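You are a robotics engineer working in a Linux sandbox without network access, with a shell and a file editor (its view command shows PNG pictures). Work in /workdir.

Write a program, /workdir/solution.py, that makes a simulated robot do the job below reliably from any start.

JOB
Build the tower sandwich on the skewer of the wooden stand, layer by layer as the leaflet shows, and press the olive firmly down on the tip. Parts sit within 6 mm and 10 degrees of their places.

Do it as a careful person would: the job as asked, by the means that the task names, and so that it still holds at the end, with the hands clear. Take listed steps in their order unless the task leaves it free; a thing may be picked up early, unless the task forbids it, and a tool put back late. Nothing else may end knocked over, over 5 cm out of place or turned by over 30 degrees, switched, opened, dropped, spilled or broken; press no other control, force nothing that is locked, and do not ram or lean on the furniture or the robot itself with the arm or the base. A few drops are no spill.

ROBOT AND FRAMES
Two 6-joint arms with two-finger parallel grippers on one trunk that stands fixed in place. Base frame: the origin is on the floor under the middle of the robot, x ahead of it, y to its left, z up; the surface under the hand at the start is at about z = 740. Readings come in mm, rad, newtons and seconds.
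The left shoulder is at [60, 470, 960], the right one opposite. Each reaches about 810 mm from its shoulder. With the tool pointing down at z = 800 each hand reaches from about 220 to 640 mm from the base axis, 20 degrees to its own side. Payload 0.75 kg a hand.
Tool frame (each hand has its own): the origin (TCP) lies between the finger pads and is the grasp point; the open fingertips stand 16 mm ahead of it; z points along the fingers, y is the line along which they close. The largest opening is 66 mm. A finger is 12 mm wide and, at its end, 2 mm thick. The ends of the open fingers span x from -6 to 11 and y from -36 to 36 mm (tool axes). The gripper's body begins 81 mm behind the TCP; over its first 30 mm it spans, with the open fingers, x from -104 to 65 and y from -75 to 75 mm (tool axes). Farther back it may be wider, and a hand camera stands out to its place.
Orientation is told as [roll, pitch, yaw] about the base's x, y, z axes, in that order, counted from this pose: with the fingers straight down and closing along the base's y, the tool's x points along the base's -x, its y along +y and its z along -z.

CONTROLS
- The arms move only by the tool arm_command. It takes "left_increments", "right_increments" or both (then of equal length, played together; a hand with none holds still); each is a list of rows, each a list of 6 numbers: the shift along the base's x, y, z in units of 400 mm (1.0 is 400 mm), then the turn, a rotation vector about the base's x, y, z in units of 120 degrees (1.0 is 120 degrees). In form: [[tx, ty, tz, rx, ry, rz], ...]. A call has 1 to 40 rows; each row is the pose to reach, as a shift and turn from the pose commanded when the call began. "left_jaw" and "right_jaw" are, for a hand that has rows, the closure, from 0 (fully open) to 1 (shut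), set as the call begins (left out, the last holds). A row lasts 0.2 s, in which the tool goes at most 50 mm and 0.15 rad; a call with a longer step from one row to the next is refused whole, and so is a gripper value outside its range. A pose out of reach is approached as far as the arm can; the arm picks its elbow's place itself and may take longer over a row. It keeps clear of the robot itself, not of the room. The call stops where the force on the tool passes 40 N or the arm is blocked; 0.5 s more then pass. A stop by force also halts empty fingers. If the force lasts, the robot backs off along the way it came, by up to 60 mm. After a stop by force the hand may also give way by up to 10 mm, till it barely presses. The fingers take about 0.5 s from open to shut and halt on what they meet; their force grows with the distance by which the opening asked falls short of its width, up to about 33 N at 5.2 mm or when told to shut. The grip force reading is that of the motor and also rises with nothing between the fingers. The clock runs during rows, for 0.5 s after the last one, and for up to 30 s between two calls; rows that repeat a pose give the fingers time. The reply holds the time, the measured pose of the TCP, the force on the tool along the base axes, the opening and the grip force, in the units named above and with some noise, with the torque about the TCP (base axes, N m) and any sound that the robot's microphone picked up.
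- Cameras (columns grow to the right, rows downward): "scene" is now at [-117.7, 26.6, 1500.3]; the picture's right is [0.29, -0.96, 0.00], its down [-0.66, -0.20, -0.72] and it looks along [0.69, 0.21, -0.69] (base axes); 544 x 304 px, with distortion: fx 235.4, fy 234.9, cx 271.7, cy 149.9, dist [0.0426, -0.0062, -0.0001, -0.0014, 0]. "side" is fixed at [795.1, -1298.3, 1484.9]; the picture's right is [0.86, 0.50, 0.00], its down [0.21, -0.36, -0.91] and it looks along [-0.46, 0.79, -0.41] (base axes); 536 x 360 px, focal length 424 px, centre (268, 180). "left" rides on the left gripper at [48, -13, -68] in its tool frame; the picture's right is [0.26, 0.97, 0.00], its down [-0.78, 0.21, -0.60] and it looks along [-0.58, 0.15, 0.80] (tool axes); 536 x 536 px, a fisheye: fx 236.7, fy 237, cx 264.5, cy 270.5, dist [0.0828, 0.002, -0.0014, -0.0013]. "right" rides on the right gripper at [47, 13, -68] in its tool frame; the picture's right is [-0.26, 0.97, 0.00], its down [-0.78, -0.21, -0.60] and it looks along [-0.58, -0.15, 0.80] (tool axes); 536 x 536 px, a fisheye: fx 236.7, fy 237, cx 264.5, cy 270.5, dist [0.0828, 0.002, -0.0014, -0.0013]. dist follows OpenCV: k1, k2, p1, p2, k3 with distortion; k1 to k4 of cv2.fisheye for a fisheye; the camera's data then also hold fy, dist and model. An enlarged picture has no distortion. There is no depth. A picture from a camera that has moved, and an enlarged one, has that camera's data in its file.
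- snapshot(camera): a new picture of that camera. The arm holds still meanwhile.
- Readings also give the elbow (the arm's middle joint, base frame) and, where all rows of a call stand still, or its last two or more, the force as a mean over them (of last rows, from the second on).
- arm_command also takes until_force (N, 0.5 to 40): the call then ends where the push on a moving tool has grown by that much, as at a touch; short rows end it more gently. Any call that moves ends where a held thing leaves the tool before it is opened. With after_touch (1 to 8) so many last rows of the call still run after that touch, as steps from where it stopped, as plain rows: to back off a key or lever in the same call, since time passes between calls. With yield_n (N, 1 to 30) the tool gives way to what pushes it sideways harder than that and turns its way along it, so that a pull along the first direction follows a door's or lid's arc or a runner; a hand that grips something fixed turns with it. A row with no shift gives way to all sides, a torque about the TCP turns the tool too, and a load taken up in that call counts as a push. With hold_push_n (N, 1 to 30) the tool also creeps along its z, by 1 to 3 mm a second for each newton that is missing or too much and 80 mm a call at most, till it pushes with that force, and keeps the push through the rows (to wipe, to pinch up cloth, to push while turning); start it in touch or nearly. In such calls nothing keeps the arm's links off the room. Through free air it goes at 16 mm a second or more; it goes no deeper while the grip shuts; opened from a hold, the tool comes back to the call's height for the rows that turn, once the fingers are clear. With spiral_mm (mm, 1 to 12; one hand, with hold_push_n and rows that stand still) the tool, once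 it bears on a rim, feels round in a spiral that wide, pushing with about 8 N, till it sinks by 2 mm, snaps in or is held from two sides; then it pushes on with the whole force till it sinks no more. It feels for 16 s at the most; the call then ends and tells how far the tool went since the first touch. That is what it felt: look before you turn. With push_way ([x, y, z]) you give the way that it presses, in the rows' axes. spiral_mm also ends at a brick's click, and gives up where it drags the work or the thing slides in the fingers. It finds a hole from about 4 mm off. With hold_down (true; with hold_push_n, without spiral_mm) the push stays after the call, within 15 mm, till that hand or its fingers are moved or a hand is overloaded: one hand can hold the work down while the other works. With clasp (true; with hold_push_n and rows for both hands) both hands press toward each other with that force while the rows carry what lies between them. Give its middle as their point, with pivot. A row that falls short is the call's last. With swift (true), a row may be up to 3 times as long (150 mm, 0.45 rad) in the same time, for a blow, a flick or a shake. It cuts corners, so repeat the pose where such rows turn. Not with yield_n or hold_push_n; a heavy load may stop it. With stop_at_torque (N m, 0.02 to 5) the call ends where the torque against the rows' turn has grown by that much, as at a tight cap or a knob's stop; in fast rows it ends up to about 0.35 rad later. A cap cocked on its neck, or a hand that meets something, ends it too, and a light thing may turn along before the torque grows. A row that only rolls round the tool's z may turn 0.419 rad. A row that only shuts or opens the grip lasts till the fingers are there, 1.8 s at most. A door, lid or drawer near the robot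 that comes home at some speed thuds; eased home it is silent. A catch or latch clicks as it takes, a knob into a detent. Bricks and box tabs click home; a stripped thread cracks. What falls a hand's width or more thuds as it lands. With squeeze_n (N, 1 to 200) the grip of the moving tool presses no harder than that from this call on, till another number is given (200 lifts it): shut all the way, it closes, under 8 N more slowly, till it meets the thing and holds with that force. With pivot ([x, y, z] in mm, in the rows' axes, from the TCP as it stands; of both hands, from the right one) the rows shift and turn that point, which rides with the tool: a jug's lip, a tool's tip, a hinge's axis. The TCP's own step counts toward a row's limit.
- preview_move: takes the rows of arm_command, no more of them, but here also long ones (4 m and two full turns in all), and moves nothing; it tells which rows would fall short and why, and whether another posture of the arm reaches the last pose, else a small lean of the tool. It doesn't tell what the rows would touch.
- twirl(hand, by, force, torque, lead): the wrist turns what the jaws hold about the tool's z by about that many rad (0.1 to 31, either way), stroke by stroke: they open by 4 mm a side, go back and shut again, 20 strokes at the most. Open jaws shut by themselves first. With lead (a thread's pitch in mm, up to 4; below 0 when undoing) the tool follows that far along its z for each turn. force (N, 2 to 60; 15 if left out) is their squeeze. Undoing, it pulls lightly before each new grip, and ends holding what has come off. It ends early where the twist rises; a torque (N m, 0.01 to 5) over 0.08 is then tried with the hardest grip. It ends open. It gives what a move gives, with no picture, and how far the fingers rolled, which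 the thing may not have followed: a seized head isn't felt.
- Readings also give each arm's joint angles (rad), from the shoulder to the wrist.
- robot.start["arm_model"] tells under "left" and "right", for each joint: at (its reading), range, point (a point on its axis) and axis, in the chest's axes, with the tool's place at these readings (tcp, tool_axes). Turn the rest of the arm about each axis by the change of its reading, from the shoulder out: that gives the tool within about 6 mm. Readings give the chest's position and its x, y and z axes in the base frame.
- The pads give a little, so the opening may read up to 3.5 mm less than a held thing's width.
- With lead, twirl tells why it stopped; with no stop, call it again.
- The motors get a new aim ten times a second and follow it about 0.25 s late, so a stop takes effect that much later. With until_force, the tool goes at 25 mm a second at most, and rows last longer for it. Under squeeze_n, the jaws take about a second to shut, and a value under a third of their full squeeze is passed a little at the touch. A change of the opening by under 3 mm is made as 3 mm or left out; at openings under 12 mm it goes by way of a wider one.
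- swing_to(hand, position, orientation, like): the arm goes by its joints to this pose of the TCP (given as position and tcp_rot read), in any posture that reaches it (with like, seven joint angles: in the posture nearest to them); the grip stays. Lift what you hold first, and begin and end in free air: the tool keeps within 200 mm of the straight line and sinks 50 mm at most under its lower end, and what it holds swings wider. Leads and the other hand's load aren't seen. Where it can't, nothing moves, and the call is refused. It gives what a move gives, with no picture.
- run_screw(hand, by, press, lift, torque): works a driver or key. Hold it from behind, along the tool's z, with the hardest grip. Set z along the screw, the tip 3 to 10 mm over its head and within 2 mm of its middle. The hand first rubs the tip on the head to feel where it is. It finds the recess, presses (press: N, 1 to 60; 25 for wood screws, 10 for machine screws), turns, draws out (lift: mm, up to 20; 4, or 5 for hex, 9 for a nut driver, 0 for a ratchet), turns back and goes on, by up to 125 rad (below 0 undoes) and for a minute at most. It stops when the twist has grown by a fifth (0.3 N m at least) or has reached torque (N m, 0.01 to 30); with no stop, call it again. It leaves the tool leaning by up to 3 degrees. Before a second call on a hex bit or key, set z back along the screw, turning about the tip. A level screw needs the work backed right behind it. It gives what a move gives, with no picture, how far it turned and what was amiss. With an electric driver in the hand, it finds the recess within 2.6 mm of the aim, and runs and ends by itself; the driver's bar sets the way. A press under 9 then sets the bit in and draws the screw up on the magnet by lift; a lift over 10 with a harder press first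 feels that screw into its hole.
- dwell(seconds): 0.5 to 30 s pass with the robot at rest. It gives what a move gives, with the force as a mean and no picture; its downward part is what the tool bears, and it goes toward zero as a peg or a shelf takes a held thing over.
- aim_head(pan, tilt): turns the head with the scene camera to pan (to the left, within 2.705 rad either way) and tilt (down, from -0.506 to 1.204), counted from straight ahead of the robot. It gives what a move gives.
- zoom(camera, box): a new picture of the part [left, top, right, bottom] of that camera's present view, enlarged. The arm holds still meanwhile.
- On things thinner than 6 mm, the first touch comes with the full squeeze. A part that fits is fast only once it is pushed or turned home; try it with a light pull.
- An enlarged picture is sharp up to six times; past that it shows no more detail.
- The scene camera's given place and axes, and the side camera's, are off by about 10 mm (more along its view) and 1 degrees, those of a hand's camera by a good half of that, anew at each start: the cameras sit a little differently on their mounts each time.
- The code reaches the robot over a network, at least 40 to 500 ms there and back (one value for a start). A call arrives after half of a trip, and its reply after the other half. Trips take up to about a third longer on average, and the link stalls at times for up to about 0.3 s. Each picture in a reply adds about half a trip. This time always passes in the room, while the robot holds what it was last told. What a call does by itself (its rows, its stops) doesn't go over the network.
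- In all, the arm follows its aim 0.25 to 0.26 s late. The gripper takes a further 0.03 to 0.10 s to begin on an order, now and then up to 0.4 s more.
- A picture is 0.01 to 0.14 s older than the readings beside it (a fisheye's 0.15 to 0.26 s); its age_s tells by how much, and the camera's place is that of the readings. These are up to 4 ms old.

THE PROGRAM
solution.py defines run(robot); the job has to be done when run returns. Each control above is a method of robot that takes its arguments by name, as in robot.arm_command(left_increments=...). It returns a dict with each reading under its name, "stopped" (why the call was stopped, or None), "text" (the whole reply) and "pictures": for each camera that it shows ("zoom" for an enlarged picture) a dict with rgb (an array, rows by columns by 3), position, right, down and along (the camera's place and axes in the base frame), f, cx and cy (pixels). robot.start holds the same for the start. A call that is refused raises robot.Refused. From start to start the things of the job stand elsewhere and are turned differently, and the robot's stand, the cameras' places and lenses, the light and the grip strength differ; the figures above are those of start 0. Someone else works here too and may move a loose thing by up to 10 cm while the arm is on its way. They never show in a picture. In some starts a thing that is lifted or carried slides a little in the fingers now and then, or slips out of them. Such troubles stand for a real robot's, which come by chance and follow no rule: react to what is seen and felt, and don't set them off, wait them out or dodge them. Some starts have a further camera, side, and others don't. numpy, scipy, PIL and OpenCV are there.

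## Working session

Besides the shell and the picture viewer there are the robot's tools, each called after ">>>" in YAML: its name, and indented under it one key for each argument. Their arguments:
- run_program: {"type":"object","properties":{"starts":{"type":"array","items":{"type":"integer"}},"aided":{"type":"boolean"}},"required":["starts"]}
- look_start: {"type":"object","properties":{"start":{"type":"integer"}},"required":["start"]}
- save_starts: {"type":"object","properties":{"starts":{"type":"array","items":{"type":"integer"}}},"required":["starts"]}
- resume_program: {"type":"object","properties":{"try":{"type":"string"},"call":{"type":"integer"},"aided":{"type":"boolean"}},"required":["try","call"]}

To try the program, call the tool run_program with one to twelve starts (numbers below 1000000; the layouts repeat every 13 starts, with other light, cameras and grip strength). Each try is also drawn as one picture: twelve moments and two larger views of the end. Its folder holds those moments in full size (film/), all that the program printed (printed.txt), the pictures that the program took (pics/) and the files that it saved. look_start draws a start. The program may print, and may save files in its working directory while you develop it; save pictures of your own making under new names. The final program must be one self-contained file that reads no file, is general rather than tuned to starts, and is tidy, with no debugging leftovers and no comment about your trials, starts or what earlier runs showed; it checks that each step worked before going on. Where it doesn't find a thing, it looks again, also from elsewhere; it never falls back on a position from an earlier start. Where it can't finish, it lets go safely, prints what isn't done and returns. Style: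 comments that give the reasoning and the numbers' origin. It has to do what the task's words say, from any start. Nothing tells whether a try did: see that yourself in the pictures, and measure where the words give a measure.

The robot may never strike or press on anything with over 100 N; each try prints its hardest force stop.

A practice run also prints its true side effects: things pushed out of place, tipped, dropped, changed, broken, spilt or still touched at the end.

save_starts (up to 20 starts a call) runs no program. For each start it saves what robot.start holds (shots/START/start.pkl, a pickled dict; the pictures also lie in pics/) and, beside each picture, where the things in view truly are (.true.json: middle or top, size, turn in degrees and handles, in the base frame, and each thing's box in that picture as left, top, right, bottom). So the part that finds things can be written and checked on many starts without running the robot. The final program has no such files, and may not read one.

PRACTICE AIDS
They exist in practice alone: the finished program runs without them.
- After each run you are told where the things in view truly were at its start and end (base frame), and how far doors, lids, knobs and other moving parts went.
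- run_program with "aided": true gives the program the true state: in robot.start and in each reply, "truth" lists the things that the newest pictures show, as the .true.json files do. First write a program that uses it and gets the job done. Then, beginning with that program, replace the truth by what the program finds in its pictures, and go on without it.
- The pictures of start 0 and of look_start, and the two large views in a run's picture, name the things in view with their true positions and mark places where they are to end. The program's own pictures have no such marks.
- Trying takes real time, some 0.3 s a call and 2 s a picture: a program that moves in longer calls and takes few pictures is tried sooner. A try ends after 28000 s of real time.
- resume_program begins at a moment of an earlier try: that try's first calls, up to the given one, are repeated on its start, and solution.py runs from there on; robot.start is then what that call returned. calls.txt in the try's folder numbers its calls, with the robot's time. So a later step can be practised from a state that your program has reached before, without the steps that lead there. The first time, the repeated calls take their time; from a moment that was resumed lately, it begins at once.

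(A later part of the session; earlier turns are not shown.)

```bash
cd /workdir && wc -l dev/parts/* && cat dev/build.sh
```

```text
    48 dev/parts/p0_head.py
   130 dev/parts/p1_geom.py
   142 dev/parts/p2_picture.py
   330 dev/parts/p3_shapes.py
   320 dev/parts/p4_arm.py
   129 dev/parts/p5_calib.py
   189 dev/parts/p6_table.py
    83 dev/parts/p7_grips.py
   140 dev/parts/p8_scene.py
   114 dev/parts/p9_plan.py
   385 dev/parts/pa_job.py
  2010 total
#!/bin/bash
# build.sh [experiment.py] : dev build with recorder;  build.sh final : clean build
cd /workdir
if [ "$1" = final ]; then cat dev/parts/p*.py | grep -v '# DEV$' > solution.py
else cat dev/parts/p*.py $1 dev/rec.py > solution.py; fi
python3 -m py_compile solution.py
```

```bash
cd /workdir && cat dev/parts/pa_job.py
```

```text
# ---------------------------------------------------------------- the job

SQUEEZE = 5  # N; soft food keeps a dent from about 7 N on
ATTEMPTS = 12  # for each layer
# At this lean the fingers' lower edge, which slants by 23 degrees, lies level. PAD is the point on
# it, 12 mm from the tip, with which the olive is pressed: shut, the fingers are 14 mm wide there.
PRESSING_LEAN, PAD = -1.17, np.array([-6.9, 0, 4.6])


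class Job:
    def __init__(self, robot):
        self.link = Link(robot)
        self.arms = [Arm(self.link, "left"), Arm(self.link, "right")]
        self.scene_error = np.zeros(6)
        self.table = Table()
        self.sought = Counter()  # the pieces that the hand cameras have last sought in vain
        self.moves = Counter()  # how often each kind has been moved before its turn
        self.pressed = False
        self.draw = np.random.default_rng(0).uniform

    # Looking

    def parking(self, arm):
        """Before its own shoulder and high up, a hand hides nothing of the table."""
        return pose(leaning(0, 0.3), (300, arm.sign * 520, 1120))

    def park(self, arm, boxes):
        if np.linalg.norm(gap(arm.tool, self.parking(arm))[:3]) > 40:
            arm.travel(self.parking(arm), boxes, rest=0)

    def clear_view(self):
        """Lift the hands over the height of skewer and leaflet, wherever those are, and park."""
        for arm in self.arms:
            arm.glide(shifted(arm.tool, UP * max(1090 - arm.tool[2, 3], 0)), rest=0)
        for arm in self.arms:
            arm.travel(self.parking(arm), [Box(500, 100, 0, 400, 700, 0, TIP_Z + 20)], rest=0)
        eye = np.array(self.link.robot.start["pictures"]["scene"]["position"])
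        ahead = np.array([470, np.mean(WORK_Y), BOARD_Z]) - eye
        self.link.command("aim_head", pan=0.0, tilt=float(np.arctan2(-ahead[2], ahead[0])))
        self.link.command("dwell", seconds=0.5)

    def overview(self):
        """The table, stitched from six enlarged parts of the scene camera's view."""
        wide = self.link.picture("scene")
        tiles = []
        xs, ys = np.array([WORK_X[0], 480, WORK_X[1]]), np.linspace(*WORK_Y, 4)
        for i in range(2):
            for j in range(3):
                corners = wide.project([(x, y, BOARD_Z) for x in xs[i:i + 2] for y in ys[j:j + 2]])
                low = np.maximum(corners.min(axis=0) - 3, 0)
                high = np.minimum(corners.max(axis=0) + 3, wide.size)
                tiles.append(self.link.picture("scene", np.r_[low, high]))
        mosaic = stitch(wide, tiles)
        mosaic.frame = nudged(mosaic.given, self.scene_error)
        stamp(mosaic)  # DEV
        return mosaic

    def survey(self):
        for arm in self.arms:
            self.park(arm, self.table.boxes())
        snap(self)  # DEV
        self.table.read(self.overview(), [arm.held.kind for arm in self.holders()])

    def search(self):
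        """Seek the missing pieces with the hand cameras: round the stand, then all over the table."""
        table = self.table
        everywhere = np.mgrid[260:800:90, -450:700:90, BOARD_Z:BOARD_Z + 1].reshape(3, -1).T
        for marks, count in ((ring(120, count=10)[0] + [*table.stand, BOARD_Z], 3), (everywhere, 6)):
            for arm in self.arms:
                for tool in viewpoints(arm, marks, table.wide_berth(), count, self.draw):
                    if table.missing():
                        arm.travel(tool, table.wide_berth(), margin=40)
                        table.add_pieces(arm.look(), 110)
                self.park(arm, table.wide_berth())
        self.sought = table.missing()

    def prepare(self):
        """Find the things, and calibrate arms and cameras on the pieces' holes."""
        self.clear_view()
        mosaic, table = self.overview(), Table()
        table.read(mosaic)
        self.table = table
        marked = [p for p in table.pieces if p.blob.hole is not None and p.tilt < 0.7]
        if len(marked) < 6:
            raise Trouble("too few of the pieces are to be seen")
        views = [[], []]
        for close in (False, True):
            marks, boxes = np.array([top_of(piece) for piece in marked]), table.wide_berth()
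            for arm, pictures in zip(self.arms, views):
                for tool in viewpoints(arm, marks, boxes, 12, self.draw, close):
                    arm.travel(tool, boxes, margin=30 if close else 50)
                    pictures.append(arm.look())
                self.park(arm, boxes)
            self.scene_error, agreeing = calibrate(self.arms, views, mosaic, marked)
            if min(agreeing) < 25:  # each gives two figures, and an arm has 21 unknowns
                raise Trouble("the cameras don't agree on where the pieces are")
            table = Table()
            table.read(self.overview())
            self.table = table
            note("agreeing", *agreeing)  # DEV
        note("board", np.array(table.board), np.array(table.leaflet[:1]))  # DEV
        for a in self.arms: note(np.round(np.where(Arm.SPREAD < 0.5, 1000, 1) * a.errors, 1))  # DEV

    def choose(self):
        """How to take which piece next."""
        table, kind = self.table, RECIPE[self.table.built]

        def move(piece):
            self.moves[piece.kind] += 1
            return Planner(self.arms, table, piece.kind).relay([piece])

        def first_of(pieces):  # no kind is moved about more than three times
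            grips = (move(piece) for piece in pieces if self.moves[piece.kind] < 3)
            return next((grip for grip in grips if grip.relay), NO_GRIP)

        grip = first_of(hemmed_in(self.arms, table))
        pieces = [piece for piece in table.pieces if piece.kind is kind]
        if grip is NO_GRIP:
            planner = Planner(self.arms, table, kind)
            grip = planner.relay(pieces, planner.direct(pieces))
        if grip.cost >= NO_GRIP.cost and pieces:  # its neighbours may be in the hand's way
            apart = {piece: np.linalg.norm(piece.middle - pieces[0].middle) for piece in table.pieces}
            grip = first_of(piece for piece in sorted(apart, key=apart.get) if 0 < apart[piece] < 100)
        if grip.cost >= NO_GRIP.cost:
            raise Trouble(f"no {kind.name} lies where it can be gripped")
        note("LAYER", table.built + 1, str(grip.piece), "tilt %.2f" % grip.piece.tilt, grip.arm.side, "lean", grip.lean, "cost %.1f" % grip.cost, "heading %.0f" % np.degrees(heading_of(grip.frame)), "RELAY" * grip.relay)  # DEV
        return grip

    # Picking up and setting down

    def locate(self, arm, piece):
        """A piece's pose from the hand camera. The overview's slanting look helps with the tilt."""
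        picture = arm.look(piece.middle, piece.kind.width * 0.7 + 14)
        outlines = [outline_of(picture, piece, 12)]
        frame, misfit = explain(piece.kind, outlines, self.table.supports())
        note("  locate", frame[:3, 3] - piece.middle, frame[:3, 2], "%.2f" % misfit)  # DEV
        if piece.blob and np.linalg.norm(frame[:3, 3] - piece.middle) < 5:
            outlines.append(Outline(piece.blob, piece.middle))
            outlines[1].noise *= 2
            frame, misfit = explain(piece.kind, outlines, self.table.supports())
            note("    both", frame[:3, 3] - piece.middle, frame[:3, 2], "%.2f" % misfit)  # DEV
        if misfit > 1.8:
            raise Trouble(f"the {piece.kind.name} doesn't lie as it seemed to")
        if piece.kind is OLIVE and abs(frame[2, 2]) < 0.5:  # on its side: the end with no hole is its top
            if (frame[:3, 2] @ outlines[0].axes[:, 2] < 0) != (outlines[0].hole is None):
                frame = frame @ pose(turn(0, np.pi))
        return frame

    def take(self, grip):
        """Grip a piece and lift it."""
        arm, piece, kind, table = grip.arm, grip.piece, grip.piece.kind, self.table
        hand = hand_on(kind, grip.lean)
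        for _ in range(3):
            arm.travel(raised(grip.frame @ hand, HOVER), table.boxes(), opening=opening_for(kind))
            table.pieces.remove(piece)  # if it isn't found here, it has to be sought anew
            piece = Piece(kind, self.locate(arm, piece), piece.blob)
            table.pieces.append(piece)
            grips = grips_on(arm, piece, grip.lean, table)
            if not grips:
                raise Trouble(f"the {kind.name} can't be gripped as planned")
            grip = min(grips, key=lambda other: other.cost + 20 * np.linalg.norm(
                gap(arm.tool, other.frame @ hand)[3:]))
            step = gap(arm.tool, raised(grip.frame @ hand, HOVER))
            if np.linalg.norm(step[:2]) < 10 and np.linalg.norm(step[3:]) < 0.25:
                break
        arm.glide(raised(grip.frame @ hand, piece.surface[:, 2].max() - piece.middle[2] + 10), rest=1)
        try:
            arm.settle(grip.frame @ hand, level=1.5, stride=6)
            note("  at grip", gap(grip.frame @ hand, arm.tool) * [1, 1, 1, 57.3, 57.3, 57.3])  # DEV
            arm.follow([], rest=5, opening=0, squeeze_n=SQUEEZE)
            frame = np.linalg.inv(arm.tool) @ grip.frame
            frame[1, 3] = 0  # the jaws have centred it, and turned it square to themselves
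            frame[:3, :3] = from_rotvec(np.cross(frame[:3, 1], [0, 1, 0])) @ frame[:3, :3]
            arm.held = Piece(kind, frame)
            self.check_grip(arm)
        except Trouble:
            self.leave(arm, kind)
            raise
        table.pieces.remove(piece)
        arm.glide(raised(arm.tool, HOVER), rest=0)
        self.check_grip(arm)

    def check_grip(self, arm):
        """Soft food gives by an eighth in the grip, and the pads by a little more."""
        kind, width = arm.held.kind, arm.reading("width")
        if not 0.75 * kind.width - 2 < width < kind.width + 4:
            raise Trouble(f"the {kind.name} isn't in the fingers as it should be")

    def measure_held(self, arm, swing=False):
        """Find the held piece's hole, as it may have slid; returns by how much it has."""
        self.check_grip(arm)
        held, tool = arm.held, arm.tool
        picture = arm.look((tool @ held.frame)[:3, 3], 20)
        picture.frame = np.linalg.inv(tool) @ picture.frame
        squash = min((arm.reading("width") + 1) / held.kind.width, 1)
        if held.kind is OLIVE:
            found, clarity = sight_outline(picture, held, squash, 8)
        else:
            found, clarity = sight_hole(picture, held, squash, 11)
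        swung, sure = sight_swing(picture, found, squash) if swing and held.kind is not OLIVE else (found, 0)
        note("  held", (np.linalg.inv(held.frame) @ found.frame)[:2, 3], "%.2f" % clarity, "swing %.1f %.2f" % (np.degrees(to_rotvec((np.linalg.inv(held.frame) @ swung.frame)[:3, :3])[1]), sure), "width", arm.reading("width"), arm.reading("gripper_force"))  # DEV
        if clarity < 0.38:
            raise Trouble(f"the {held.kind.name} sits awry in the fingers")
        arm.held = swung if sure > 0.56 else found
        return np.linalg.norm(found.middle - held.middle)

    def leave(self, arm, kind):
        """Open the fingers round a piece that lies on the table, and lift them off it."""
        arm.held = None
        arm.follow([], rest=2, opening=opening_for(kind))
        arm.glide(raised(arm.tool, HOVER), rest=0)

    def set_down(self, arm):
        """Lay the held piece level on a free spot of the board."""
        kind, table = arm.held.kind, self.table
        hand = np.linalg.inv(arm.held.frame)
        # A little higher, if the fingertips would touch the board first.
        hand = shifted(hand, UP * max(0.5, 2.5 - kind.height / 2 - place(hand, FINGERTIP)[:, 2].min()))
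        frame = Planner(self.arms, table, kind).staging(arm, hand)[1]
        if frame is None:
            raise Trouble(f"there is no room to set the {kind.name} down")
        note("  set down at", frame[:3, 3], "%.0f" % np.degrees(heading_of(frame)))  # DEV
        arm.travel(raised(frame @ hand, HOVER), table.boxes(), rest=1)
        try:
            arm.glide(raised(frame @ hand, 10), rest=1)
            arm.settle(frame @ hand, level=3, stride=4)
        finally:  # if it has slid, it meets the board sooner
            table.pieces.append(Piece(kind, frame))
            self.leave(arm, kind)

    # Threading

    def aim(self, arm):
        """Bring the held piece's hole over the tip. Returns the tool's pose as a function of the
        height of the piece's middle."""
        kind, table = arm.held.kind, self.table
        cost, heading = Planner(self.arms, table, kind).threading(arm, np.linalg.inv(arm.held.frame))
        if cost == np.inf:
            raise Trouble(f"the {kind.name} sits awry in the fingers")
        skewer, over = table.stand, TIP_Z + kind.height / 2

        def tool_at(level):
            return upright(*skewer, level, heading) @ np.linalg.inv(arm.held.frame)

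        arm.travel(shifted(tool_at(over + 22), sighting_shift(arm, heading)), table.boxes())
        skewer, clarity = sight_tip(arm.look(np.r_[skewer, TIP_Z - 8], 25), skewer, 4.5)
        note("  tip", skewer - table.stand, "%.2f" % clarity, "heading %.0f cost %.1f" % (np.degrees(heading), cost))  # DEV
        if clarity < 0.27:
            raise Trouble("the skewer's tip isn't where it should be")
        arm.glide(tool_at(over + 20), rest=1)
        for _ in range(3):
            slid = self.measure_held(arm)
            arm.settle(tool_at(over + 6), height=4, stride=6)
            if slid < 1.5:
                return tool_at
        raise Trouble(f"the {kind.name} keeps sliding in the fingers")

    def thread(self, arm):
        """Take the held piece down the skewer and leave it on the layer below."""
        kind = arm.held.kind
        tool_at = self.aim(arm)
        end = Planner(self.arms, self.table, kind).release_level(np.linalg.inv(arm.held.frame))
        level = TIP_Z - 10 + kind.height / 2
        try:
            arm.glide(tool_at(level), stride=4)
            note("  through", gap(tool_at(level), arm.tool)[:3])  # DEV
            # Had it met the tip beside the hole, it would have been pushed aside in the fingers.
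            if self.measure_held(arm) > 3:
                raise Trouble(f"the {kind.name} has missed the tip")
        except Trouble:
            arm.glide(shifted(arm.tool, 45 * UP), stride=6)
            raise
        try:
            for level in np.linspace(level, end + 6, max(int((level - end + 54) / 60), 0) + 1)[1:]:
                arm.glide(tool_at(level), stride=10, rest=1)
            arm.settle(tool_at(end), level=2.5, height=2.5, stride=3, rest=2)
            note("  down", gap(tool_at(end), arm.tool)[:3], arm.reading("force"), arm.reading("width"))  # DEV
        finally:  # wherever the way down ends, the piece slides on by itself
            arm.held = None
            arm.follow([], rest=2, opening=opening_for(kind))
            arm.glide(arm.tool @ pose(position=-45 * UP), rest=1)
        arm.look(np.r_[self.table.stand, end], 40)  # DEV

    def press(self):
        """Press on the olive's flat top with the side of the shut fingers till it snaps home."""
        table = self.table
        axes = leaning(np.radians(np.arange(0, 360, 5)), PRESSING_LEAN)
        tools = pose(axes, np.r_[table.stand, UNDERSIDES[-1] + OLIVE.height] - axes @ PAD)
        paths = np.stack([raised(tools, height) for height in (35, 0, -8)], axis=1)
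        costs = np.array([path_costs(arm, paths, [table.board] + table.tower()[:-1], table.loose(), 1)
                          for arm in self.arms])
        if costs.min() == np.inf:
            raise Trouble("no hand can reach the top of the olive")
        # Of the ways that cost alike, the one with the most room in the joints.
        costs -= 0.1 * np.array([arm.slack(arm.angles_for(tools)) for arm in self.arms])
        side, way = np.unravel_index(costs.argmin(), costs.shape)
        arm, tool = self.arms[side], tools[way]
        note("PRESS", arm.side, way * 5, "%.2f" % costs.min())  # DEV
        arm.travel(raised(tool, 35), table.boxes(), opening=0, squeeze_n=SQUEEZE)
        arm.settle(raised(tool, 5), level=1.5, height=2.5, stride=6)
        self.link.sounds = ""
        # The arm gives by 1 mm for 2 N, so each step of 3 mm presses by 6 N more. It snaps at about
        # 12 N, where 17 are read, and sinks by 2 mm; a hand 9 mm lower has slid off.
        for _ in range(16):
            sunk = tool[2, 3] - arm.tool[2, 3]
            if arm.follow(arm.line(arm.tool, raised(tool, -sunk - 3), 15), rest=4):
                break
            note("  press", gap(tool, arm.tool)[:3], arm.reading("mean force"))  # DEV
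            if "snap" in self.link.sounds or arm.reading("mean force")[2] > 30 or sunk > 9:
                break
        self.pressed = "snap" in self.link.sounds
        arm.follow(arm.line(arm.tool, raised(arm.tool, 60), 8))
        arm.look(np.r_[table.stand, TIP_Z], 40)  # DEV
        if not self.pressed:
            raise Trouble("the olive hasn't snapped home")

    # The whole job

    def holders(self):
        """The arms that still hold a piece. Where it has slipped out, the fingers have shut."""
        for arm in self.arms:
            if arm.reading("width") < 5:
                arm.held = None
        return [arm for arm in self.arms if arm.held]

    def advance(self):
        """Look at the table, and do what is then to be done next. Returns whether all is done."""
        table = self.table
        self.survey()
        if self.holders():  # after a mishap, it is laid down and taken afresh
            self.set_down(self.holders()[0])
        elif table.built == len(RECIPE):
            if self.pressed:
                return True
            self.press()
        else:
            kind = RECIPE[table.built]
            if table.missing() - self.sought or all(p.kind is not kind for p in table.pieces):
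                self.search()
            grip = self.choose()
            self.take(grip)
            if grip.relay:
                self.set_down(grip.arm)
            else:
                self.measure_held(grip.arm, swing=True)
                self.thread(grip.arm)
        return False

    def build(self):
        """Work till all is done, or till one layer has used up its attempts."""
        attempts, prepared = Counter(), False
        while attempts[self.table.built] < ATTEMPTS:
            attempts[self.table.built] += 1
            try:
                if not prepared:
                    self.prepare()
                    prepared = True
                if self.advance():
                    return True
            except (Trouble, ValueError) as trouble:  # the latter where a picture makes no sense
                trace()  # DEV
                print(f"Layer {min(self.table.built + 1, len(RECIPE))}: {trouble}.")
        return False

    def give_up(self):
        """Lay down what is held, and take the hands away."""
        try:
            for arm in self.holders():
                self.set_down(arm)
            for arm in self.arms if self.table.board else []:
                self.park(arm, self.table.boxes())
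        except Trouble as trouble:
            print(f"The hands aren't clear: {trouble}.")


def run(robot):
    job = Job(robot)
    if job.build():
        print("All layers are on the skewer, and the olive has snapped home.")
        return
    job.give_up()
    left = [kind.name for kind in RECIPE[job.table.built:]]
    print("Not done:", ", ".join(left + ["pressing the olive down"]) + ".")
```

```bash
cd /workdir && cat dev/parts/p0_head.py dev/parts/p6_table.py dev/parts/p7_grips.py
```

```text
"""Build the tower sandwich on the skewer. Lengths are in mm, angles in rad."""

from collections import Counter, namedtuple
from copy import copy
from functools import cache, cached_property, partial

import cv2
import numpy as np
from scipy import ndimage
from scipy.optimize import least_squares, linear_sum_assignment
from scipy.spatial.transform import Rotation

TABLE_Z = 740.0  # given with the job
BOARD_Z = TABLE_Z + 12  # the cutting board is 12 mm thick
WORK_X, WORK_Y = (180, 880), (-540, 760)  # the part of the table that the hands can reach

# Sizes and colours of the things, measured in the cameras' pictures. A thing is a square with
# rounded corners (round where corner = width / 2) whose upper and lower edges are rounded off
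# by `bevel` = (across, along its hole). Colour is hue in degrees, saturation, and brightness
# relative to the board.
Kind = namedtuple("Kind", "name width height corner bevel colour")
LARGE_TOAST = Kind("large toast", 54.3, 12, 6.5, (1.2, 1), (33.5, 0.57, 0.83))
MEDIUM_TOAST = Kind("medium toast", 44.6, 12, 5.5, (1.2, 1), (33.5, 0.57, 0.83))
SMALL_TOAST = Kind("small toast", 33.8, 12, 4, (1.2, 1), (33.5, 0.57, 0.83))
PATTY = Kind("chicken patty", 53.5, 13, 26.75, (6, 2.5), (25, 0.64, 0.66))
CHEDDAR = Kind("cheddar", 44, 9, 3, (0.7, 0.5), (34.5, 0.76, 1.08))
TOMATO = Kind("tomato", 49.5, 9, 24.75, (1, 1), (8.5, 0.74, 0.96))
OMELETTE = Kind("omelette", 48.5, 11, 8, (2, 2), (49, 0.52, 1.06))
SAUSAGE = Kind("sausage", 41.6, 10, 20.8, (1, 1), (10, 0.37, 1.0))
CUCUMBER = Kind("cucumber", 36.6, 9, 18.3, (1, 0.7), (82, 0.25, 1.0))
FRANKFURTER = Kind("frankfurter", 24, 16, 12, (1, 1), (14.5, 0.61, 0.66))
CHERRY = Kind("cherry tomato", 26, 22, 13, (5, 11), (4, 0.8, 0.75))
OLIVE = Kind("olive", 19.3, 27, 9.65, (3.7, 13.5), (67, 0.59, 0.51))
PLATE = Kind("stand", 150, 16, 75, (3, 2), (26.5, 0.53, 0.62))  # the stand's wooden disc
PLATE_TOP = BOARD_Z + 20
TIP_Z = BOARD_Z + 245

# The leaflet's layers, from the bottom up.
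RECIPE = [LARGE_TOAST, PATTY, CHEDDAR, TOMATO, LARGE_TOAST, OMELETTE, SAUSAGE, TOMATO,
          MEDIUM_TOAST, CHEDDAR, SAUSAGE, CUCUMBER, MEDIUM_TOAST, CUCUMBER, SMALL_TOAST,
          FRANKFURTER, SMALL_TOAST, CHERRY, OLIVE]
# The height of each layer's underside. The olive's blind hole takes the tip's last 12.5 mm.
UNDERSIDES = np.cumsum([PLATE_TOP] + [kind.height for kind in RECIPE[:-1]], dtype=float)
UNDERSIDES[-1] = TIP_Z - 12.5


class Trouble(Exception):
    """A step that did not work."""


# ---------------------------------------------------------------- the table

def strongest_edge(grey, picture, origin, heading, offsets, half_length, sweep, height):
    """Search lines on the table, across `heading`, for a fall in brightness along it.

    Returns the best heading for each offset and the median fall along that line.
    """
    falls = []
    headings = heading + np.arange(-sweep, sweep + 1e-6, 0.005)
    for angle in headings:
        ahead, along = turn(2, angle).T[:2]
        grid = (np.r_[origin[:2], height] + offsets[:, None, None] * ahead
                + np.linspace(-half_length, half_length, 41)[:, None] * along)
        before, after = (picture.sample(picture.project((grid + side * ahead).reshape(-1, 3))
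                                        .reshape(len(offsets), -1, 2), grey) for side in (-2, 2))
        falls.append(np.median(before - after, axis=1))
    return headings[np.argmax(falls, axis=0)], np.max(falls, axis=0)


def find_board(mosaic, inside):
    """The board as a box: going out from a point on it, the first long fall in brightness."""
    grey, middle, yaw, halves = mosaic.smooth.mean(axis=2), np.r_[inside[:2], 0], 0.0, []
    for quarter, half_length in ((0, 250), (1, 110)):
        reach = []
        for heading in (yaw + quarter * np.pi / 2, yaw + quarter * np.pi / 2 + np.pi):
            offsets = np.arange(20.0, 640)
            headings, falls = strongest_edge(grey, mosaic, middle, heading, offsets, half_length,
                                             0 if reach or quarter else 0.15, BOARD_Z)
            first = np.argmax(falls > min(0.1 * mosaic.white, 0.7 * falls.max()))
            best = first + np.argmax(falls[first:first + 12])
            reach.append(offsets[best])
            if not quarter and len(reach) == 1:
                yaw = headings[best]
        middle = middle + turn(2, yaw)[:, quarter] * (reach[0] - reach[1]) / 2
        halves.append(sum(reach) / 2)
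    return Box(*middle[:2], yaw, *halves, 0, BOARD_Z)


def find_leaflet(mosaic, blobs):
    """The leaflet as boxes, from the tower printed in its middle and its lower edge."""
    towers = [b for b in blobs if b.area > 2500 and b.depth.max() < 45
              and (b.window[0].start < 15 or len(b.mask) > 110)]
    if not towers:
        return []
    tower = max(towers, key=lambda blob: blob.area)
    rim = mosaic.on_level(np.argwhere(tower.mask)[:, ::-1] + tower.corner, TABLE_Z)
    foot = rim[rim[:, 0] < rim[:, 0].min() + 20].mean(axis=0)
    offsets = np.arange(5.0, 70)
    headings, falls = strongest_edge(mosaic.smooth.mean(axis=2), mosaic, foot, np.pi, offsets,
                                     170, 0.5, TABLE_Z)
    yaw = headings[np.argmax(falls)] - np.pi
    back = turn(2, yaw)[:, 0]
    foot = foot - back * offsets[np.argmax(falls)]
    # A tent card 430 mm wide and 300 mm high whose face leans back by 100 mm: five steps.
    return [Box(*(foot + back * 110)[:2], yaw, 110 - 20 * step, 220, 0, TABLE_Z + 60 * (step + 1))
            for step in range(5)]


def grain_of(mosaic, stand, hidden):
    """Heading of the wood's grain: the lines along which the disc's brightness is most even."""
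    span = np.arange(-68.0, 69)
    offsets = np.stack(np.meshgrid(span, span), axis=-1)
    spots = place(pose(position=(*stand, PLATE_TOP)), np.pad(offsets.reshape(-1, 2), ((0, 0), (0, 1))))
    pixels = mosaic.project(spots).reshape(offsets.shape)
    skewer = mosaic.project([(*stand, PLATE_TOP), (*stand, TIP_Z)])
    across = unit(skewer[1] - skewer[0])[::-1] * [1, -1]
    wood = ((np.linalg.norm(offsets, axis=2) < 68) & (np.abs((pixels - skewer[0]) @ across) > 7)
            & (mosaic.sample(pixels, np.float32(hidden)) == 0))
    values = mosaic.sample(pixels).mean(axis=2) * wood
    # What changes more slowly than over 4 mm is shadow, not grain.
    shadow = ndimage.gaussian_filter(values, 4) / (ndimage.gaussian_filter(1.0 * wood, 4) + 1e-6)
    offsets, values = offsets[wood], np.clip(values - shadow, -5, 5)[wood]
    headings, contrasts = np.radians(np.arange(0, 180, 0.5)), []
    for heading in headings:
        line = np.round(offsets @ [-np.sin(heading), np.cos(heading)] / 2).astype(int) + 34
        means = np.bincount(line, values) / np.maximum(np.bincount(line), 1)
        contrasts.append(np.var(means[line]))
    return headings[np.argmax(contrasts)] + 0.03  # the grain slants by 2 degrees to the stand's axes


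# ---------------------------------------------------------------- hole and tip

def ring(radius, level=0.0, count=32):
    """Points of a circle round the z axis, and their outward directions."""
    outward = turn(2, np.arange(count) * 2 * np.pi / count)[:, :, 0]
    return outward * radius + level * UP, outward


def match_edges(picture, plane, points, outward, weights, reach, window=None, sharp=0.3):
    """The shift along a plane's x and y that lays an outline best on the picture's edges, and
    how well it then fits (0: no better than chance, 1: perfectly).

    Points and directions are in the plane's frame. The outline is wanted on an edge where its
    weight is above zero, and off any edge where it is below. A window gives the half axes of an
    ellipse outside of which no edge counts. A change by the share `sharp` in a mm is a clear edge.
    """
    pitch = 0.15
    eye = place(np.linalg.inv(plane), picture.frame[None, :3, 3])[0]
    flat = (eye + (points - eye) * eye[2] / (eye[2] - points[:, 2:]))[:, :2]
    low = flat.min(axis=0) - reach
    xs, ys = (np.arange(a, b + 1, pitch) for a, b in zip(low, flat.max(axis=0) + reach))
    grid = np.stack([*np.meshgrid(xs, ys, indexing="ij"), np.zeros((len(xs), len(ys)))], axis=-1)
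    pixels = picture.project(place(plane, grid.reshape(-1, 3))).reshape(len(xs), len(ys), 2)
    shade = np.log(picture.sample(pixels, picture.smooth) + 20)
    slopes = np.stack([ndimage.gaussian_filter(shade, (0.8, 0.8, 0), order=order) / pitch
                       for order in ((1, 0, 0), (0, 1, 0))], axis=-1)
    if window is not None:
        slopes[np.linalg.norm(grid[..., :2] / window, axis=2) > 1] = 0
    size = np.round(2 * np.array(reach) / pitch).astype(int) + 1
    scores = np.zeros(size)
    corners = np.round((flat - flat.min(axis=0)) / pitch).astype(int)
    for (i, j), (x, y), weight in zip(corners, unit(outward[:, :2]), weights):
        # Any clear edge counts alike, however strong; edges in the wrong direction are texture.
        across, along = np.moveaxis(np.tanh(np.linalg.norm(
            slopes[i:i + size[0], j:j + size[1]] @ np.float32([[x, -y], [y, x]]), axis=2) / sharp), 2, 0)
        scores += weight * (across - 0.6 * along * (weight > 0))
    scores = ndimage.gaussian_filter(scores / weights[weights > 0].sum(), 0.7)
    global SC; SC = scores  # DEV
    shifts = np.moveaxis(np.indices(size), 0, 2) * pitch - reach
    # Of fits that are about equally good, the smaller shift is the likelier.
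    best = np.unravel_index(np.argmax(scores - 0.07 * np.sum((shifts / reach) ** 2, axis=2)), size)
    return shifts[best], scores[best]


def sight_hole(picture, piece, squash, leeway):
    """A held piece's pose after the place of its hole in a picture, and how clear that is.

    The hole is 8 mm wide and ringed by a chamfer of 10.6 mm, or by the rim of the cherry tomato's
    flat of 16 mm. Like the whole piece it is squashed by the grip, along the piece's y.
    """
    scale, chamfer = np.array([1, squash, 1]), chamfer_of(piece.kind)
    (outer, outward), (inner, _) = ring((5.3 if chamfer else 8) * scale), ring(4 * scale, -chamfer)
    frame = piece.frame
    for reach in ((leeway, 4), (1, 1)):  # the second time with the perspective put right
        top = frame @ pose(position=UP * piece.kind.height / 2)
        shift, clarity = match_edges(picture, top, np.r_[outer, inner], np.r_[outward, outward] / scale,
                                     np.repeat([0.7, 1], len(outer)), reach)
        frame = frame @ pose(position=(*shift, 0))
    return Piece(piece.kind, frame), clarity


def sight_outline(picture, piece, squash, leeway):
    """The same for a piece that shows no hole, after its outline."""
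    eye = place(np.linalg.inv(piece.frame), picture.frame[None, :3, 3])[0]
    points = vertices(piece.kind) * [1, squash, 1]
    flat = eye + (points - eye) * eye[2] / (eye[2] - points[:, 2:])
    outward = ring(1)[1]
    rim = flat[np.argmax(flat @ outward.T, axis=0)]
    shift, clarity = match_edges(picture, piece.frame, rim, outward, np.ones(len(rim)), (leeway, 3))
    return Piece(piece.kind, piece.frame @ pose(position=(*shift, 0))), clarity


def sight_swing(picture, piece, squash):
    """The pose after the piece's swing between the pads, and how clear that is. It shows in where
    the hole's lower end is seen, against a plain ground, within its upper one."""
    depth = piece.kind.height - 2 * chamfer_of(piece.kind)
    mouth = piece.frame @ pose(position=UP * depth / 2)
    points, outward = ring(4 * np.array([1, squash, 1]), -depth)
    eye = place(np.linalg.inv(mouth), picture.frame[None, :3, 3])[0]
    far = outward @ unit(eye * [1, 1, 0]) < -0.5  # the upper rim hides the rest
    shift, clarity = match_edges(picture, mouth, points[far], outward[far], np.ones(far.sum()),
                                 (0.3 * depth, 0.15 * depth), window=(3.5, 3.5 * squash), sharp=0.8)
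    # Only a ball can also swing sideways.
    swing = np.array([shift[1] * (piece.kind is CHERRY), -shift[0], 0]) * (1 / depth + 1 / eye[2])
    return Piece(piece.kind, mouth @ pose(from_rotvec(swing)) @ pose(position=-UP * depth / 2)), clarity


def sight_tip(picture, near, leeway):
    """The skewer's x and y from a picture taken aslant from above, and how clear that is.

    Chrome mirrors the room, so only its shape tells: a shaft 5 mm thick that narrows over its
    last 8 mm to a flat of 2.2 mm. An outline has calm outside it, unlike the streaks within.
    """
    for reach in (leeway, 1):
        across = unit(np.cross(np.r_[near, 0] - picture.frame[:3, 3], UP))
        depths = np.tile(np.arange(2.0, 17), 2)[:, None]
        sides = np.repeat([across, -across], len(depths) // 2, axis=0)
        shaft = sides * np.minimum(1.1 + 1.4 * depths / 8, 2.5) - depths * UP
        flat, round_ = ring(1.1, count=16)
        beyond = round_ @ np.cross(UP, across) > 0
        calm, calm_way = np.r_[shaft, flat[beyond]], np.r_[sides, round_[beyond]]
        weights = np.r_[np.ones(len(shaft) + len(flat)), np.full(len(calm), -0.5)]
        shift, clarity = match_edges(picture, pose(position=(*near, TIP_Z)),
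                                     np.r_[shaft, flat, calm + 0.8 * calm_way],
                                     np.r_[sides, round_, calm_way], weights, (reach, reach), sharp=0.6)
        near = near + shift
    return near, clarity


# ---------------------------------------------------------------- choosing a grip

PINCH = np.array([2.7, 0, 10])  # the point between the pads at which a piece's middle is held
FINGERTIP = np.array([[-2.2, 0, 15.7], [7.7, 0, 15.7]])  # the corners of a finger's end
# A lean is the angle between the fingers and a piece's hole; below zero, the hand camera is on the
# upper side. At -0.7 rad it looks down the hole and passes the skewer by 10 mm, while the block on
# the hand's back is still 19 mm over the board.
BEST_LEAN = -0.7
THREADING_LEANS = (BEST_LEAN, -0.75, -0.66, -0.55, -0.35, -0.87)
FLAT_LEANS = (-1.0, -1.17)  # for the stout pieces at the top, which may be lying on their sides
# At the end of the arm's reach, only a narrow range of leans and headings will do.
CARRYING_LEANS = (-0.7, -0.55, -0.8, -0.3, 0, 0.3, 0.6, 0.7, 0.76, 0.82, 0.9, 1.0, 1.17)
HOVER = 45  # the hand looks at a piece from this far over the pose in which it grips it

# A way to grip: `frame` is the piece's pose, turned about its hole to face the hand. On a relay
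# the piece is only moved to a better spot. From a cost of 100 on, it can't be done.
Grip = namedtuple("Grip", "cost piece arm lean frame relay", defaults=[None] * 4 + [False])
NO_GRIP = Grip(100)


def hand_on(kind, lean):
    """Tool pose in a piece's frame. The fingertips end 2 mm short of the piece's underside,
    so that they touch neither the board nor the layer below."""
    rotation = leaning(0, lean)
    depth = -((FINGERTIP - PINCH) @ rotation[2]).min()
    return pose(rotation, max(0, depth + 2 - kind.height / 2) * UP - rotation @ PINCH)


def opening_for(kind):
    return min(kind.width + 14, WIDEST)


def raised(tool, height):
    """The pose (or stack) lifted as steeply as the open fingers can pass a piece's sides."""
    closing = tool[..., :3, 1]
    return pose(tool[..., :3, :3], tool[..., :3, 3] + height * unit(UP - closing * closing[..., 2:]))


def path_costs(arm, paths, ground, things, opening):
    """Cost of each of some paths (poses along the second axis); infinite if it can't be run.

    The fingertips are meant to come near the `ground`, but should keep off the `things`.
    """
    angles = arm.angles_for(paths)
    slack = arm.slack(angles).min(axis=1)
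    costs = np.where(slack > 0, 2 * np.maximum(1 - slack / 0.3, 0) ** 2, np.inf)
    usable = np.flatnonzero(slack > 0)
    if len(usable):
        room = arm.clearance(things, angles[usable], opening, table=False).min(axis=1)
        free = (room > 2) & (arm.clearance(ground + BODY, angles[usable], opening).min(axis=1) > 1.2)
        costs[usable] += np.where(free, 5 * np.maximum(1 - room / 12, 0) ** 2, np.inf)
    return costs


def reach_costs(arm, kind, tools, ground, things):
    """Cost of coming down to each of some tool poses with the fingers open."""
    paths = np.stack([raised(tools, height) for height in (0, 12, 27, HOVER)], axis=1)
    return path_costs(arm, paths, ground, things, opening_for(kind))


def grips_on(arm, piece, lean, table):
    """The ways in which an arm can grip a piece where it lies."""
    if is_square(piece.kind):  # by two sides; closing, the jaws turn it by what they are askew
        turns = [(side * np.pi / 2 + skew, 60 * skew ** 2)
                 for side in range(4) for skew in (0, -0.1, 0.1, -0.2, 0.2, -0.3, 0.3)]
    else:
        turns = [(heading, 0) for heading in np.radians(np.arange(0, 360, 4))]
    ends = [piece.frame]
    if piece.tilt > 1 and piece.kind is not OLIVE:  # on its side, either end may come up
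        ends.append(piece.frame @ pose(turn(0, np.pi)))
    frames = np.array([end @ pose(turn(2, heading)) for end in ends for heading, _ in turns])
    handicaps = np.array([handicap for _ in ends for _, handicap in turns])
    # With the jaws closing aslant, one finger would push the piece along the board.
    handicaps = handicaps + 10 * frames[:, 2, 1] ** 2
    things = table.things(piece)
    beneath = [box for box in things if box.top < piece.surface[:, 2].max() - 3
               and clearance([box], piece.surface, 0, table=False) < 4]
    costs = handicaps + 4 * abs(lean - BEST_LEAN) + reach_costs(
        arm, piece.kind, frames @ hand_on(piece.kind, lean), [table.board] + beneath,
        [box for box in things if box not in beneath])
    return [Grip(cost, piece, arm, lean, frame) for cost, frame in zip(costs, frames) if cost < np.inf]
```

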